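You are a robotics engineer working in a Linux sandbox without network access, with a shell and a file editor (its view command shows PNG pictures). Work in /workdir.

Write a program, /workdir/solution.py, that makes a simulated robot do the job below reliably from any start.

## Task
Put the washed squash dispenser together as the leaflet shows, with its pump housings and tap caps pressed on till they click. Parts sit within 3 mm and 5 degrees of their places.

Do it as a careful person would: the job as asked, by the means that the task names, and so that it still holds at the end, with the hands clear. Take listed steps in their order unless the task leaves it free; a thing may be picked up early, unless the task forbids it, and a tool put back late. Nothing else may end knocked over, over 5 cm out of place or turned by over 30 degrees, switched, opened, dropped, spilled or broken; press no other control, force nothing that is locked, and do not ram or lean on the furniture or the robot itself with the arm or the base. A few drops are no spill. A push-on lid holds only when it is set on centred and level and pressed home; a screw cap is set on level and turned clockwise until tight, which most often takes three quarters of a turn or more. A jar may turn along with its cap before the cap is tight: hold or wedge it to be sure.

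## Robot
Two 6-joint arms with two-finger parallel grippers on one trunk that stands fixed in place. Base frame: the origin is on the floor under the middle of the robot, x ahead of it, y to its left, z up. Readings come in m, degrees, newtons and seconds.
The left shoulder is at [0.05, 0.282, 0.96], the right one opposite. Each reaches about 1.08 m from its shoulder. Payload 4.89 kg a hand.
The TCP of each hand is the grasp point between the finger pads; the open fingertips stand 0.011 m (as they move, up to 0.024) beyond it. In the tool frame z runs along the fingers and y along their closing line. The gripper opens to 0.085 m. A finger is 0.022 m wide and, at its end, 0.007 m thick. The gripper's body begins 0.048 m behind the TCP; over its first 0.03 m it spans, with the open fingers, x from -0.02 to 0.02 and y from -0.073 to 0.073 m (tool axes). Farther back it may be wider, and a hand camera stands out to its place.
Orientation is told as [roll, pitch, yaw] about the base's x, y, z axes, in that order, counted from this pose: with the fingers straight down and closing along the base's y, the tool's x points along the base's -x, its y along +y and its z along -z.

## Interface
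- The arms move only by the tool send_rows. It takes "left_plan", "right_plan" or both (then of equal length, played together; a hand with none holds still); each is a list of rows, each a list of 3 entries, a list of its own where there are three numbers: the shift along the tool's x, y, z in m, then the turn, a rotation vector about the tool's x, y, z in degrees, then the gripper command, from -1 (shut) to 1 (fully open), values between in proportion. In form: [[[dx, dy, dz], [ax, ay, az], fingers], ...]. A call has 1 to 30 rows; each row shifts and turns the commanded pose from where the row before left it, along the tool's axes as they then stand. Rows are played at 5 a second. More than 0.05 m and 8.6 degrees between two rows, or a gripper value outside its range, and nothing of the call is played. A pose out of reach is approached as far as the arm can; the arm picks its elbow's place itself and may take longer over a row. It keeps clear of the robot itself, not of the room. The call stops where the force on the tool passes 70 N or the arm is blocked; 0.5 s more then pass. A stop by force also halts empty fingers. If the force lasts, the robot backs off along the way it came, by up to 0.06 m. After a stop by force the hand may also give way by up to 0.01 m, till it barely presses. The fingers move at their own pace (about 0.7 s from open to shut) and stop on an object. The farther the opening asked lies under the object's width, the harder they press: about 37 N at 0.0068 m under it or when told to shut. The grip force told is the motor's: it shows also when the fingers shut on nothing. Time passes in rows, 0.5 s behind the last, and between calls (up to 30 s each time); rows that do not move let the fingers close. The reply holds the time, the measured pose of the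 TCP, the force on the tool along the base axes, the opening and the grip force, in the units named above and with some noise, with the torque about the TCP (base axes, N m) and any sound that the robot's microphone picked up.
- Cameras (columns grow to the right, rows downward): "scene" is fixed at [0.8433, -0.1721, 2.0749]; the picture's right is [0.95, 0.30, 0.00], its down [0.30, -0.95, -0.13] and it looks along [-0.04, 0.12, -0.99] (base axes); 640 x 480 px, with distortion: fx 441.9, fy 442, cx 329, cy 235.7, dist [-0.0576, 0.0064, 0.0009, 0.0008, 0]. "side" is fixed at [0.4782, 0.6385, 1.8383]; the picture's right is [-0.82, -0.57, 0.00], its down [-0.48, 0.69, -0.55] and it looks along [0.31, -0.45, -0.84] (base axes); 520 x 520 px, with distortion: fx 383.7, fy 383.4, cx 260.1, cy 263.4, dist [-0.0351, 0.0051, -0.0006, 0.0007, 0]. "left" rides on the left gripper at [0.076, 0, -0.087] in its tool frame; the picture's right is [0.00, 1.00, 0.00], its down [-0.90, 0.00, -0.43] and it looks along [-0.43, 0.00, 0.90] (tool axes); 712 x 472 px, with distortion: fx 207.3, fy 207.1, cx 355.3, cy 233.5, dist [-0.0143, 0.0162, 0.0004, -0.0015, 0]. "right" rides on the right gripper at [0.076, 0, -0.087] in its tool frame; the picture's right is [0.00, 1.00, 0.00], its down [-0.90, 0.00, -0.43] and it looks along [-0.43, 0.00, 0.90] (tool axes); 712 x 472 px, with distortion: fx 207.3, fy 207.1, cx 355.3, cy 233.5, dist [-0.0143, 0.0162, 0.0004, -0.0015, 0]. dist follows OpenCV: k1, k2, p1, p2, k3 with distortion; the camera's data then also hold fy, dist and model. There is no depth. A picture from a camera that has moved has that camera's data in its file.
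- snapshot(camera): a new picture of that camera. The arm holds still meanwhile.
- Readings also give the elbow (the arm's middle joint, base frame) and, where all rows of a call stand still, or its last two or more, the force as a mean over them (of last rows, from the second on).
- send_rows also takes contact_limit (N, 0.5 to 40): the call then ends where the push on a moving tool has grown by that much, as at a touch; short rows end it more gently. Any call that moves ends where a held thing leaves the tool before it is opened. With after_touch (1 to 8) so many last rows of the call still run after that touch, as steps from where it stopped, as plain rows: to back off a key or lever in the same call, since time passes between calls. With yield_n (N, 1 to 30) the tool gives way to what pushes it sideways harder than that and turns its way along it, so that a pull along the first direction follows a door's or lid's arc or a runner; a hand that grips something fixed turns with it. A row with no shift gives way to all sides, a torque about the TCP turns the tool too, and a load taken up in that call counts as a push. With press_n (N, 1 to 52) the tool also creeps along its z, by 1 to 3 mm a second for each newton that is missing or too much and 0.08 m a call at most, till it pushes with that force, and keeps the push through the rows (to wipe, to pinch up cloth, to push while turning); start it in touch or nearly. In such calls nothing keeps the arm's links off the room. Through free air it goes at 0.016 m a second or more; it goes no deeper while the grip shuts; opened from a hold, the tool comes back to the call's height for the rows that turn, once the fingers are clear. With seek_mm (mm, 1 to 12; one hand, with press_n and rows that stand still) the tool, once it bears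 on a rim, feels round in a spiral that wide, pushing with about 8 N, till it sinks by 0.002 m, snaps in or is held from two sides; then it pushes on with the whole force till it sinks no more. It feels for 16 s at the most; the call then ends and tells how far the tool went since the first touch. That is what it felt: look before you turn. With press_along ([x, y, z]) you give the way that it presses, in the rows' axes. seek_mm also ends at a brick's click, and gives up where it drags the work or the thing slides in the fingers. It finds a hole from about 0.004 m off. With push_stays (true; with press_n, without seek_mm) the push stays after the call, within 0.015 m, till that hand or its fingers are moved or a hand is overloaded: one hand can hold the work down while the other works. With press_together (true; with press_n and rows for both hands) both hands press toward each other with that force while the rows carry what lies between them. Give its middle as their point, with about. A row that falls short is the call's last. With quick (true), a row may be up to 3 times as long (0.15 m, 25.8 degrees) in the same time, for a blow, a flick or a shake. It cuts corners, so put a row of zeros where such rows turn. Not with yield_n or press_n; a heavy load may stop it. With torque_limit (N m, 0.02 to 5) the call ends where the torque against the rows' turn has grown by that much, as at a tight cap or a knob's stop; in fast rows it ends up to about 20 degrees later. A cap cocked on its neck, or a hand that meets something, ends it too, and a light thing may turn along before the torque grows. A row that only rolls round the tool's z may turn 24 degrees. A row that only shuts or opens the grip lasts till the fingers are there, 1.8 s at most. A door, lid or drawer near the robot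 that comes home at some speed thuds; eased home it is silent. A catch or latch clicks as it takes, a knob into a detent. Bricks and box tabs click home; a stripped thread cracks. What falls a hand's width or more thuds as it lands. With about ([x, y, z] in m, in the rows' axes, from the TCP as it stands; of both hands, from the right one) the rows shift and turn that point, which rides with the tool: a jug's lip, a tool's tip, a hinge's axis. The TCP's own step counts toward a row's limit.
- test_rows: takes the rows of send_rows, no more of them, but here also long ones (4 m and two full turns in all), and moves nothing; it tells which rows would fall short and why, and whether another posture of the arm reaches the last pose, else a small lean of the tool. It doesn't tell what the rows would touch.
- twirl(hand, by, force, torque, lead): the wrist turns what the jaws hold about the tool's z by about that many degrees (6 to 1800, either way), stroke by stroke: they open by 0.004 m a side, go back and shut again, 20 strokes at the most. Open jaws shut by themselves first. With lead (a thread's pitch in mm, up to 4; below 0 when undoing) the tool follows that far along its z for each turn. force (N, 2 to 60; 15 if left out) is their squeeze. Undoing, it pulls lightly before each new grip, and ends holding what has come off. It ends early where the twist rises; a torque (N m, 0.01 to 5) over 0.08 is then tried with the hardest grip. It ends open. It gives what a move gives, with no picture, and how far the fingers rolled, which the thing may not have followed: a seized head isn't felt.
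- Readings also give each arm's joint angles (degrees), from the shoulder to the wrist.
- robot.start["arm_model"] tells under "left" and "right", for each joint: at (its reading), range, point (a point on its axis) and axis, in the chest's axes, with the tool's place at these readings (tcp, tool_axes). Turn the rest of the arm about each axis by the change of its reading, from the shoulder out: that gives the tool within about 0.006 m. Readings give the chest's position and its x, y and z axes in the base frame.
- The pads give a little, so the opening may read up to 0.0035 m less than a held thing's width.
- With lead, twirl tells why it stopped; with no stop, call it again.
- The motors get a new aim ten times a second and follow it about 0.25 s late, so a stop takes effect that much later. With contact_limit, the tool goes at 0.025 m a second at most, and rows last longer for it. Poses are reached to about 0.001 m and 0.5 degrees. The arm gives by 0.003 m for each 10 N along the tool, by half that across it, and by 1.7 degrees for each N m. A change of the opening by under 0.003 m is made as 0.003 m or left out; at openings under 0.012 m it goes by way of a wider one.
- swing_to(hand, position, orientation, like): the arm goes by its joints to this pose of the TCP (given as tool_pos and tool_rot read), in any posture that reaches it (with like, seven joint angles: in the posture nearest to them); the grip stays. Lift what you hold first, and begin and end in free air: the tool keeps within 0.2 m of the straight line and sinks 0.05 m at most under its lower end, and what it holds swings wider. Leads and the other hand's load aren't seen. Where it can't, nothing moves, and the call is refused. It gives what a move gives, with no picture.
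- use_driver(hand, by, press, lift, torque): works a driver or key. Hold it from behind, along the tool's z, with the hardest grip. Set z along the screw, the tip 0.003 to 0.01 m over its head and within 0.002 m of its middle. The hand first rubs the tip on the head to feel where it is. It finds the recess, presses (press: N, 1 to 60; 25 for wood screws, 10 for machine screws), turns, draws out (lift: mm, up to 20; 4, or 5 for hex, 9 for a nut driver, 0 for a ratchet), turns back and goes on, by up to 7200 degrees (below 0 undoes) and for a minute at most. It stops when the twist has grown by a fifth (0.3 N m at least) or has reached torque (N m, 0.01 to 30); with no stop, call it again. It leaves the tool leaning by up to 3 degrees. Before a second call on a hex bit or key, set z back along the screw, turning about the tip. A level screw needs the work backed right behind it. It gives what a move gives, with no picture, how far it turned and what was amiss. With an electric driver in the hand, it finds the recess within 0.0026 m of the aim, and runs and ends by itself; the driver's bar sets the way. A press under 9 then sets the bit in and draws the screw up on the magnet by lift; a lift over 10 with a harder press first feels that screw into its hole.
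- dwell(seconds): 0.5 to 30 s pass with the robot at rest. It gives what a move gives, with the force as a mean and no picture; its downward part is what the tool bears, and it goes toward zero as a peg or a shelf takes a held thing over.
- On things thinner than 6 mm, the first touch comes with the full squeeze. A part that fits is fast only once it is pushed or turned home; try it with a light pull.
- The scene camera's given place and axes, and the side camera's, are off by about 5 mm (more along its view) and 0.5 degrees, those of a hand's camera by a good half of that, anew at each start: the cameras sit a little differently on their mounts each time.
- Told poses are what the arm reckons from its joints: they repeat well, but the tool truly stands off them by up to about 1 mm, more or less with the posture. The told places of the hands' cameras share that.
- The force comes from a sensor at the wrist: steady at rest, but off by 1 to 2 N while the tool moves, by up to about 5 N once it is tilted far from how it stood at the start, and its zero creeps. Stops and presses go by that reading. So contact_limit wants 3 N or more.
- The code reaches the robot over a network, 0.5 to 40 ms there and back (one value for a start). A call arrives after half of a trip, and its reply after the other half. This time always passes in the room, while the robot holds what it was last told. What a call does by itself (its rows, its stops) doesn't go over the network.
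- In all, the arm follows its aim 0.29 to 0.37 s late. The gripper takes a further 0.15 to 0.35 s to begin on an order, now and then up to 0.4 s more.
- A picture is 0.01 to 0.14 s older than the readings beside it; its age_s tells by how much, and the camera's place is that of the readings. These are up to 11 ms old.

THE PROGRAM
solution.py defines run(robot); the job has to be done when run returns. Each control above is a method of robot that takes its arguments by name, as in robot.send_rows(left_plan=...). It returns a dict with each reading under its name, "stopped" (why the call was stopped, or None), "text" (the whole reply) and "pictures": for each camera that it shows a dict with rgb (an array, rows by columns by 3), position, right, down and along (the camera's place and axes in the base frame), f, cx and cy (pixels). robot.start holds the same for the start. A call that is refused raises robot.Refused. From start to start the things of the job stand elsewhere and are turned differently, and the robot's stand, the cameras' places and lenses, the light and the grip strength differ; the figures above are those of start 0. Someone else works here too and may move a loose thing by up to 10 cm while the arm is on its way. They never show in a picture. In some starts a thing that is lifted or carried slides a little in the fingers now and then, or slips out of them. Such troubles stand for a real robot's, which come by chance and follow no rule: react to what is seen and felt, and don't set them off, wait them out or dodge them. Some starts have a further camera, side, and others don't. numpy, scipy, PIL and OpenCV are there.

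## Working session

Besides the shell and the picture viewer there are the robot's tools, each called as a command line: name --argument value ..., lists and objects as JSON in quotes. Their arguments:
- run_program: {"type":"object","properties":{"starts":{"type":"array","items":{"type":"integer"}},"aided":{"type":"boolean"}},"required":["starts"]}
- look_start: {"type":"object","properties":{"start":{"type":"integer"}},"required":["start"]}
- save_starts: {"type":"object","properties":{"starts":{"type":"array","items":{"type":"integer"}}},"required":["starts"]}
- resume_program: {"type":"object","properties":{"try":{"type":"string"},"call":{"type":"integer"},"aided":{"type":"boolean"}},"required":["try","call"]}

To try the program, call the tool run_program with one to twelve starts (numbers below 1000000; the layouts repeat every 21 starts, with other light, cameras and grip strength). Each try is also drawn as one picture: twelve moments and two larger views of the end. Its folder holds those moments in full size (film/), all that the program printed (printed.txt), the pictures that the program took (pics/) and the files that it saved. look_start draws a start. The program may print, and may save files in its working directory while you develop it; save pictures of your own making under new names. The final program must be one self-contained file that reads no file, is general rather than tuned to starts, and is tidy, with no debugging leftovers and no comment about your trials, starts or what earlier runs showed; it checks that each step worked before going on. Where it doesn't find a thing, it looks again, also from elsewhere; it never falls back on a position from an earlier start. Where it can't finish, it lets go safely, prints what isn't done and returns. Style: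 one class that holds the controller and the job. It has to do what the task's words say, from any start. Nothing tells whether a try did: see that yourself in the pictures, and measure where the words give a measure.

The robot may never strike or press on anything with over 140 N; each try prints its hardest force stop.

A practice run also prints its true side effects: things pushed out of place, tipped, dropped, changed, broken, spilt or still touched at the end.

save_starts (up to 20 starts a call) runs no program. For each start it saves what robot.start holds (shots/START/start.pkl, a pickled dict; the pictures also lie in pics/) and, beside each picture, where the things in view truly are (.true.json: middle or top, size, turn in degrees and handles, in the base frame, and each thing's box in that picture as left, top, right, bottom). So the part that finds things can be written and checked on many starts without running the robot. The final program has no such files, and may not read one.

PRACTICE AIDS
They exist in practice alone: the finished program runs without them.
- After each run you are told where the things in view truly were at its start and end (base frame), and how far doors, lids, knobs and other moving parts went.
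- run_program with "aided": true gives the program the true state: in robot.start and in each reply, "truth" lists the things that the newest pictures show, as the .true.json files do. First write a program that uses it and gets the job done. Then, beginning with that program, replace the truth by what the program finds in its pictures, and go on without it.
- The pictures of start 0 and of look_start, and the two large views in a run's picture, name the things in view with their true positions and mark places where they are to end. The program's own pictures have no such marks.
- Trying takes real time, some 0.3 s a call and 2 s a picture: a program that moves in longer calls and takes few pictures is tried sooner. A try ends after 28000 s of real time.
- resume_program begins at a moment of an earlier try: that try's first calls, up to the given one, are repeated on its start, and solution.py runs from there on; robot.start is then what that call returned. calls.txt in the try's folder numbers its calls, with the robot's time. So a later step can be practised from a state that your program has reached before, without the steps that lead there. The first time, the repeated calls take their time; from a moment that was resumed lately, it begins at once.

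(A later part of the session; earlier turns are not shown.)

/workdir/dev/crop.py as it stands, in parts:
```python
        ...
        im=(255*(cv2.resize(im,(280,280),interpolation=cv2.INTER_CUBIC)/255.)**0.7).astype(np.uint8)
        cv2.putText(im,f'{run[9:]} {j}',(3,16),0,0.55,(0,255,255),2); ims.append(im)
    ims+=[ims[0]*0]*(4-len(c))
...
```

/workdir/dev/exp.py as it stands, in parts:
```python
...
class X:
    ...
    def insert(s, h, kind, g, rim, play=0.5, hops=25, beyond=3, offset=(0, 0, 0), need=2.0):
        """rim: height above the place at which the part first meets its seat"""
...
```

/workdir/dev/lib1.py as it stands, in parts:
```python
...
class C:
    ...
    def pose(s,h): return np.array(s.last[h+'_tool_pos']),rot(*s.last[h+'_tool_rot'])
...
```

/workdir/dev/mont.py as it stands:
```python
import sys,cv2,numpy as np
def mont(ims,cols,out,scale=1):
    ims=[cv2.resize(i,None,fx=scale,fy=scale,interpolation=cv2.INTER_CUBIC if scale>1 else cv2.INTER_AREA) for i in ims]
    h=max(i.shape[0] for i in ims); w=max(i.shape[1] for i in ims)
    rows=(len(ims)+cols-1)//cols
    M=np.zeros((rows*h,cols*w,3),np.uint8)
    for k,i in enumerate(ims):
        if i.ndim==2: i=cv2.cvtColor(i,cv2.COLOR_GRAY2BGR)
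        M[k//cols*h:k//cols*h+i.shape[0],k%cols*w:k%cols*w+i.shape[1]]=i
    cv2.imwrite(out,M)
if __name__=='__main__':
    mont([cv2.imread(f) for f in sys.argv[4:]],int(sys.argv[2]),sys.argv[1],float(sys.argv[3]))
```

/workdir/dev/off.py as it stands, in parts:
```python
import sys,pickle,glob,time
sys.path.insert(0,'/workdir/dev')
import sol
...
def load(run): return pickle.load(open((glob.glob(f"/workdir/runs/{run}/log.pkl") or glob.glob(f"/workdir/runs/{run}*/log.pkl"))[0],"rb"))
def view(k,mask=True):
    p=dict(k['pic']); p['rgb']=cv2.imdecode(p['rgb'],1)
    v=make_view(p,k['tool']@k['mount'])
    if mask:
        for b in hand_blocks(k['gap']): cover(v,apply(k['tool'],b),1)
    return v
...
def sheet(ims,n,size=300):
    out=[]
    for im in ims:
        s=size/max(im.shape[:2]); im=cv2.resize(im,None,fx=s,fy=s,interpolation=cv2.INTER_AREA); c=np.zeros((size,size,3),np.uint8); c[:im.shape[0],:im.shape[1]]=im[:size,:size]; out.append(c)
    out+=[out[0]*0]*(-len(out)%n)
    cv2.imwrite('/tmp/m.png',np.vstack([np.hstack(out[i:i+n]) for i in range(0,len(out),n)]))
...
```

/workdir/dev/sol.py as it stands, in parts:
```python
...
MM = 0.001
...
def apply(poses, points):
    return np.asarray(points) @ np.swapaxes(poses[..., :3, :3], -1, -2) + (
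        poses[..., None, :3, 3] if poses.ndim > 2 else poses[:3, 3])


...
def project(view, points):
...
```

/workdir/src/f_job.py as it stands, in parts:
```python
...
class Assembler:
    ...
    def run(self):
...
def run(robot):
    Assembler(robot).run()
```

```bash
cd /workdir && f() { grep -v "   find\|   look [0-9]* $\|   route" runs/030_start$1/notes.txt | cut -c1-200; }; for s in 43 56; do echo "#### $s"; f $s | grep -A22 DROP | head -23; done; echo "#### 48"; f 48 | grep -A25 DROP | head -20
```

```text
#### 43
   DROP drip grid 24 of 42 [-205.7 283.8 89.1] [ 0.4 -0.2 30.4] look 28
PRINT trying again: dropped drip grid on purpose
   TILTED 28 ['drip grid [745. 278. 756.] tilt 180 yaw 98.0']
   examine pump housing [-193.2 190.7 -0.5] [0. 0. 0.] look 36
   strays pump housing 0 4s 0.71 [-193.1  191.4   20.1] t0
   examined True [-193.1 191.4 -0.4] [ -0. -0. -164.4] tilt 0 None
   examine drip grid [-151.7 277.5 0.3] [0. 0. 8.] look 39
   strays drip grid 0 4s 0.48 [-155.1  276.4   31.1] t2 | 0.01 [-118.   246.1   15.5] t0
   examined True [-154.7 276.3 15.6] [-0.8 -1.6 8.2] tilt 2 truth-est [ -0.    2.4 -15.1] tilt 180
== #117 t=276 drip grid left cost 7.7 lean 26 w14 from [738.6 275.1 802.2] roll -10 to [675.4 346.5 786.8] roll -27 SETDOWN 0.3s
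   examine drip grid [-154.7 276.3 15.6] [-0.8 -1.6 8.2] look 42
   strays drip grid 0 3s 0.53 [-155.4  276.4   31.1] t2 | 0.02 [-144.6  337.4   49. ] t19 | 0.02 [-109.6  246.5   15.5] t0
   examined True [-154.7 276.3 15.6] [-0.5 -2.4 8.1] tilt 2 truth-est [  0.2   2.4 -15.1] tilt 180
== #123 t=284 drip grid left cost 7.7 lean 26 w14 from [737.9 274.9 802.2] roll -10 to [675.4 346.5 786.8] roll -27 SETDOWN 0.4s
PRINT trying again: the drip grid is not between the fingers
   examine dispenser bowl [ 52.5 248.2 -0.3] [0. 0. 4.2] look 53
   strays dispenser bowl 0 3s 0.77 [ 32.1 246.8  67.2] t0
   examined True [ 53. 248.4 -0.3] [-0. 0. 4.3] tilt 0 truth-est [-23.9  -1.6   0.8] tilt 0
   examine drip grid [-149.4 279.4 0.2] [0. 0. 8.2] look 56
   strays drip grid 0 1s 0.47 [-155.5  282.1   30.1] t3 | 0.01 [-128.9  219.8   41. ] t4
   examined True [-155.9 282.8 14.6] [ -2.5 -0.9 -171.3] tilt 3 truth-est [  0.7  -3.8 -14.1] tilt 180
== #159 t=367 drip grid left cost 8.1 lean 15 w14 from [748.2 281.  800.9] roll -9 to [682.6 351.2 786.4] roll -21 SETDOWN 0.1s
   examine drip grid [-155.9 282.8 14.6] [ -2.5 -0.9 -171.3] look 59
#### 56
   DROP drip grid 16 of 16 [-147.4 17.2 62.5] [-0.2 0. 0.1] look 27
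PRINT trying again: dropped drip grid on purpose
   TILTED 27 ['drip grid [ 582. -347.  758.] tilt 137 yaw -140.0']
   examine drip grid [-247.5 15.1 -0. ] [ -0. -0. 175.2] look 34
   strays drip grid 0 4s 0.55 [-247.2   16.9   18.9] t6 | 0.04 [-192.8  -41.7   54.2] t21 | 0.02 [-298.8   63.2   52.9] t23
   examined True [-245.4 16.7 3.5] [ 0.5 6.5 175.3] tilt 6 truth-est [ 2.3 -2.2 -0.9] tilt 137
== #106 t=209 drip grid right cost 5.2 lean 46 w14 from [ 571.5 -334.8  787.9] roll -128 to [ 580.2 -369.2  785.8] roll -139 SETDOWN 0.5s
   examine drip grid [-245.4 16.7 3.5] [ 0.5 6.5 175.3] look 37
   strays drip grid 0 4s 0.61 [-246.9   16.4   18.2] t6 | 0.02 [-309.2  -22.2   40.4] t26 | 0.02 [-296.8   66.1   55.3] t24
   examined True [-245.3 16.3 2.8] [-0.1 -6.2 -4.8] tilt 6 truth-est [ 2.5 -1.7 -0.2] tilt 137
== #112 t=217 drip grid right cost 5.2 lean 46 w14 from [ 571.3 -335.5  787.3] roll -128 to [ 580.2 -369.2  785.8] roll -139 SETDOWN 0.5s
PRINT trying again: the drip grid is not between the fingers
   TILTED 40 ['drip grid [ 584. -350.  758.] tilt 137 yaw -139.0']
   examine drip grid [-243.8 14.4 0.1] [ -0. -0. 175.7] look 48
   strays drip grid 0 1s 0.58 [-243.9   16.7   19.1] t6 | 0.04 [-296.3   79.7   63.4] t29 | 0.02 [-307.4  -23.2   15.5] t0
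   examined True [-242.2 16.5 3.7] [ 0.6 6.3 175.7] tilt 6 truth-est [ 2.3 -2.6 -1. ] tilt 137
== #140 t=273 drip grid right cost 6.0 lean 34 w14 from [ 586.  -351.9  790.2] roll 29 to [ 579.9 -369.3  785.8] roll -139 SETDOWN 0.1s
   examine drip grid [-242.2 16.5 3.7] [ 0.6 6.3 175.7] look 51
   strays drip grid 0 2s 0.56 [-243.9   16.4   18.6] t6 | 0.03 [-296.7   77.3   61.3] t28 | 0.02 [-307.9  -22.3   25.9] t6
   examined True [-242.2 16.2 3.2] [ 0.4 6.2 175.8] tilt 6 truth-est [ 2.5 -2.4 -0.6] tilt 137
== #146 t=280 drip grid right cost 6.0 lean 34 w14 from [ 585.7 -352.2  789.8] roll 29 to [ 579.9 -369.3  785.8] roll -139 SETDOWN 0.2s
PRINT trying again: the drip grid is not between the fingers
   examine drip grid [-242.1 14.7 -0. ] [ -0. -0. 175.6] look 61
#### 48
   DROP drip pan 4 of 5 [-154.1 9. 45.8] [-0.8 -0.2 0. ] look 10
PRINT trying again: dropped drip pan on purpose
   strays drip pan 1 9s 0.08 [-164.8   17.4   65.6] t11 | 0.07 [ -50.2 -122.8  149.7] t3 | 0.07 [-154.2  -51.1   36.9] t14
   examine drip pan [-154.4 8.6 45.8] [-0.8 -0.2 0.1] look 18
   strays drip pan 0 4s 0.20 [-143.8   20.9   11. ] t0 | 0.02 [-162.6  -35.6   11. ] t0
   examined False [-154.4 8.6 45.8] [-0.8 -0.2 0.1] tilt 1 truth-est [ 22.1  -8.8 -33.8] tilt 0
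   examine drip pan [-163.4 15.8 54.8] [-8.2 -7.4 -1.8] look 21
   strays drip pan 0 6s 0.19 [-144.    21.3   11.1] t0 | 0.02 [-163.7  -36.1   11. ] t0
   examined False [-163.4 15.8 54.8] [-8.2 -7.4 -1.8] tilt 11 truth-est [ 32.4 -17.4 -42.5] tilt 0
   examine drip pan [ -49.6 -123.1 138.7] [-2.8 1.1 86.3] look 24
   strays drip pan 0 2s 0.28 [ -51.8 -102.4  135.6] t7 | 0.13 [ 22.4 -60.2 137.2] t15 | 0.03 [-112.4 -122.8  156. ] t19
   examined False [ -49.6 -123.1 138.7] [-2.8 1.1 86.3] tilt 3 truth-est [ -82.2  122.8 -126.7] tilt 0
   examine drip pan [-156.8 -51.5 26.3] [ 2.2 -13.8 179.1] look 27
   strays drip pan 0 5s 0.18 [-141.4  -13.    47.8] t27 | 0.03 [-88.  -99.2 138.3] t15 | 0.01 [-171.9 -100.4  136.4] t17
   examined False [-156.8 -51.5 26.3] [ 2.2 -13.8 179.1] tilt 14 truth-est [ 21.8  51.1 -13.9] tilt 0
   strays drip pan 2 39s 0.14 [-142.3    0.9   11.2] t0 | 0.05 [-418.8 -180.6   10.8] t0 | 0.04 [-173.6   83.5   52.3] t49
   examine drip pan [-154.3 9. 45.9] [-0.8 -0.2 0.1] look 38
   strays drip pan 0 3s 0.14 [-136.2   16.3   69.3] t19 | 0.03 [-162.3  -34.2   11. ] t0
   examined False [-154.3 9. 45.9] [-0.8 -0.2 0.1] tilt 1 truth-est [ 22.1  -8.8 -33.8] tilt 0
   examine drip pan [-142.3 0.9 0.2] [0. 0. 0.2] look 41
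```

```bash
cd /workdir && cat > dev/cu.py <<'EOF'
"""cu.py RUN:LOOK[:R] ... : the three close-ups from that look on, cut out round the picture's middle"""
import sys; sys.path.insert(0,'/workdir/dev')
from off import *
ims=[]
for a in sys.argv[1:]:
    run,i,name,*r=a.split(':'); log=load(run); i=int(i); R=float(r[0]) if r else 130
    ts=[t for k in log[max(i-8,0):i+3] for t in k['truth'] or [] if t['name'].endswith(name)]
    P=np.array(min(ts[::-1],key=lambda t:np.hypot(*(t['centre'][:2]-log[i+1]['tool'][:2,3]-apply(log[i]['base'],[0.1,0,0])[:2]+log[i]['base'][:2,3])))['centre']) if ts else apply(log[i+1]['tool'],[0,0,0])+[0.1,0,-0.1]
    for j in range(i,i+3):
        v=view(log[j]); px=project(v,P[None])[0]; h=int(R*MM*207/np.linalg.norm(v.pose[:3,3]-P))
        im=cv2.getRectSubPix(v.rgb[:,:,::-1].copy(),(2*h,2*h),tuple(map(float,px)))
        im=(255*(cv2.resize(im,(400,400),interpolation=cv2.INTER_CUBIC)/255.)**0.6).astype(np.uint8)
        cv2.putText(im,f'{run[9:]} {j}',(3,16),0,0.55,(0,255,255),2); ims.append(im)
sheet(ims,6 if len(ims)>6 else 3,300 if len(ims)>6 else 400)
EOF
python3 dev/cu.py 030_start45:18:pan 030_start50:18:pan 030_start54:18:pan 030_start59:18:pan 030_start48:18:pan 030_start43:39:grid 030_start56:34:grid
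```

```text
(no output)
```

View /tmp/m.png

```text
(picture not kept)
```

```bash
cd /workdir && f() { grep -v "   find\|   look [0-9]* $\|   route\|   examine \|fit fitted" runs/030_start$1/notes.txt | cut -c1-180; }; echo "#### 55 lid"; f 55 | grep -A9 "DROP bowl lid" | head -10;  echo "#### 55 force"; f 55 | grep -B9 "78 N" | head -12; echo "#### 57"; f 57 | grep -A14 "DROP impeller" | head -15; echo "#### 53"; f 53 | grep -A16 "DROP spray" | head -18; echo "#### 42"; f 42 | grep -A7 "DROP impeller\|DROP dispenser" | tail -18
```

```text
#### 55 lid
   DROP bowl lid 25 of 30 [ -3.6 -182.5 289.6] [-0.1 0.2 0.3] look 221
   TEXT #1039 ['heard: thud']
PRINT trying again: dropped bowl lid on purpose
   strays bowl lid 0 1s 0.92 [  13.4 -307.2   25.2] t0
   examined True [ 13.4 -307.2 10.7] [ 0.1 -0.1 133.9] tilt 0 None
== #1066 t=2083 bowl lid right cost 5.0 lean 40 w60 from [ 903.1 -260.   787.4] roll 139 to [ 877.8 -301.1  776.7] roll 151 SETDOWN 2.6s
   strays bowl lid 0 1s 0.92 [  13.5 -307.1   25.5] t0
   examined True [ 13.5 -307.1 11. ] [ -0.1 0.2 -46.2] tilt 0 None
== #1072 t=2092 bowl lid right cost 5.0 lean 40 w60 from [ 903.2 -259.9  787.7] roll 139 to [ 877.8 -301.1  776.7] roll 151 SETDOWN 2.5s
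PRINT trying again: the bowl lid is not between the fingers
#### 55 force
PRINT trying again: something is in the way to the bowl seal
   TILTED 58 ['bowl seal [777. 159. 774.] tilt 141 yaw 158.0']
   strays bowl seal 1 17s 0.57 [-124.7  106.    32.7] t39 | 0.15 [ -0.7  62.3 164.4] t5 | 0.09 [-112.8   -1.6   53.8] t66
   strays bowl seal 0 2s 0.84 [-124.8  105.8   32.1] t40
   examined True [-125.7 102.8 28.2] [ 20.4 34.7 106.9] tilt 40 truth-est [-1.  -0.5  1.9] tilt 141
== #207 t=521 bowl seal left cost 16.0 lean 40 w6 from [756.6 176.2 791.9] roll -64 to [730.4 272.8 766.3] roll -60 SETDOWN 0.7s
   strays bowl seal 0 2s 0.87 [-124.8  106.    31.7] t40
   examined True [-125.7 102.9 27.9] [ 17.8 35.9 102.4] tilt 40 truth-est [-1.  -0.6  2.3] tilt 141
== #213 t=529 bowl seal left cost 16.1 lean 40 w6 from [756.6 176.4 791.5] roll -64 to [730.4 272.8 766.3] roll -60 SETDOWN 2.7s
   TEXT #215 ['stopped in row 14 (left hand): the force on the tool passed its limit at 78 N (the readings are from after the stop); the commanded pose is now the measured one']
PRINT trying again: the arm was stopped: stopped in row 14 (left hand): the force on the tool passed its limit at 78 N (the readings are from after the stop); the commanded pose is
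#### 57
   DROP impeller 14 of 15 [ -4.8 -85.6 207.7] [ 0.1 -0. 79.9] look 123
PRINT trying again: dropped impeller on purpose
   strays impeller 1 19s 0.39 [ -0.2 -63.4 176.4] t175 | 0.28 [  20.1 -144.1   18. ] t90 | 0.27 [-110.3   13.9  141.2] t115
   strays impeller 0 2s 0.33 [  1.3 -62.4 175.5] t170
   examined True [ 2.3 -62.8 181.4] [178.4 10.1 -35.7] tilt 170 truth-est [-1.1 -2.1  6.5] tilt 4
== #537 t=1130 impeller right cost 22.6 lean 45 w36 from [894.3 -55.4 935.8] roll -129 to [656.8 279.3 767.4] roll 19 SETDOWN 2.5s
   strays impeller 0 2s 0.43 [  0.7 -63.8 179.6] t11
   examined True [ -0.5 -63.4 173.8] [ 3.7 10.7 -0.5] tilt 11 truth-est [-0.7 -0.6  2.4] tilt 4
== #543 t=1150 impeller right cost 6.4 lean 29 w36 from [897.6 -62.  942.7] roll -145 to [ 744.1 -206.   767.8] roll -142 SETDOWN 1.1s
   grip 35.7 46.7N
   look 145 truth-est [0. 0. 0.] tilt 4 yaw 0
   lower #551 touch  F [ 0.  -0.5 -0.2]
   strays impeller 0 2s 0.75 [-149.1 -209.8   16.3] t18
   examined True [-148.4 -211.5 10.6] [ -1.4 18.1 108.1] tilt 18 truth-est [-0.5 -0.9 -0.4] tilt 3
== #560 t=1182 impeller right cost 8.5 lean 40 w36 from [ 749.4 -202.6  773.2] roll -95 to [ 750.4 -208.2  764.6] roll -108 SETDOWN 1.7s
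#### 53
   DROP spray tube 14 of 22 [ -65.7 -199.8 122.8] [ -0.3 -0.1 -70.1] look 119
   TEXT #594 ['heard: thud']
PRINT trying again: dropped spray tube on purpose
   strays spray tube 1 12s 0.11 [-136.2  -72.5   47.8] t68 | 0.07 [  19.5 -185.9   11.4] t83 | 0.06 [-103.6 -224.6    6. ] t90
   strays spray tube 0 2s 0.22 [ -45.5 -168.6    6. ] t90 | 0.04 [-108.4 -156.3    6. ] t90 | 0.01 [-102.2 -200.4    6. ] t90
   examined False [ -66.7 -199.8 122.8] [ -0.3 -0.1 -70.4] tilt 0 truth-est [   6.4    6.4 -122.8] tilt 0
   strays spray tube 0 2s 0.56 [-114.4  -68.    31.4] t95 | 0.12 [-145.3  -69.1   40.7] t79
   examined True [-115.2 -99.8 34.4] [-179.3 84.6 -90.7] tilt 95 truth-est [  54.3 -125.3    0.6] tilt 0
PRINT trying again: no hand gets the spray tube to its place
HOPELESS spray tube look 133
== #630 t=1216 spray tube right cost 1.7 lean 40 w12 from [ 634.6 -351.4  795.8] roll -145 to [892.2 -60.  976.2] roll -146  0.1s
   fit look_before 0.96/50 d [-0.6 -0.1 0. ] [ 0. 0. -0.]
== #632 t=1222 spray tube right cost 1.5 lean 40 w12 from [ 634.3 -351.1  795.8] roll -141 to [892.2 -60.  976.2] roll -146  0.1s
   grip 12.0 40.9N
   look 134 truth-est [0. 1. 0.] tilt 0 yaw 0
   look 135 truth-est [-1.  1.  0.] tilt 1 yaw 0
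   look 136 truth-est [-1.  0.  0.] tilt 0 yaw 0
#### 42
--
   DROP impeller 12 of 17 [ 1.1 -53.7 210.3] [ 0.2 -0.4 50. ] look 146
PRINT trying again: dropped impeller on purpose
   TILTED 146 ['bowl seal [950. -64. 880.] tilt 180 yaw -64.0', 'impeller [960. -22. 886.] tilt 19 yaw -148.0']
   strays impeller 1 22s 0.22 [ -5.4  59.4 174.6] t30 | 0.18 [-112.5  -51.7  139.5] t117 | 0.14 [-109.5   47.   140.6] t117
   strays impeller 0 2s 0.19 [-10.9 -70.5 179.4] t62 | 0.11 [ 21.8 -19.2 159.3] t101
   examined False [ 0.7 -54. 210.3] [ 0.2 -0.4 49.8] tilt 0 truth-est [ -1.4 -10.4 -45.3] tilt 0
   strays impeller 0 3s 0.26 [ -7.9  64.5 176.5] t49
   examined False [ -4.5 62.3 169.5] [ -0.3 30.1 -107.9] tilt 30 truth-est [ 15.6 -82.8 -28.6] tilt 19
--
   DROP dispenser bowl 13 of 17 [ -5.6 136.8 256.6] [ 0.1 0.9 -0.3] look 245
   TEXT #961 ['heard: thud']
PRINT trying again: dropped dispenser bowl on purpose
   TILTED 245 ['bowl seal [950. -64. 880.] tilt 180 yaw -64.0', 'impeller [960. -22. 886.] tilt 19 yaw -148.0', 'spray tube [950. -64. 958.] tilt 180 yaw 113.0', 'dispenser bowl [8
   strays dispenser bowl 1 11s 0.02 [-114.5  265.3   71.8] t4 | 0.02 [-222.2  315.7   67.1] t0 | 0.01 [161.7 296.1  70.2] t2
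   strays dispenser bowl 0 2s 0.03 [ 13.6 131.5 268.8] t4 | 0.01 [-86.6 192.9 210.4] t5
   examined False [ -5.1 137.5 256.6] [ 0.1 0.9 -0.2] tilt 1 truth-est [ -33.6  120.3 -267.4] tilt 90
   strays dispenser bowl 0 2s 0.04 [-115.6  260.3   67.6] t0
```

```bash
cd /workdir && wc -l src/* && ls && cat build.sh
```

```text
   269 src/a_geometry.py
   198 src/b_outlines.py
   154 src/c_parts.py
   125 src/d_cameras.py
   267 src/e_finder.py
   797 src/f_job.py
   244 src/z_debug.py
  2054 total
build.sh
dev
pics
runs
shots
solution.py
src
src_024
src_026
src_027
src_030
start0
#!/bin/bash
cd /workdir
if [ "$1" = final ]; then cat src/[a-f]_*.py > solution.py; else cat src/[a-f]_*.py src/z_debug.py > solution.py; fi
cat src/[a-f]_*.py > dev/sol.py
python3 -c "import sys; sys.path.insert(0,'/workdir'); import solution"
```

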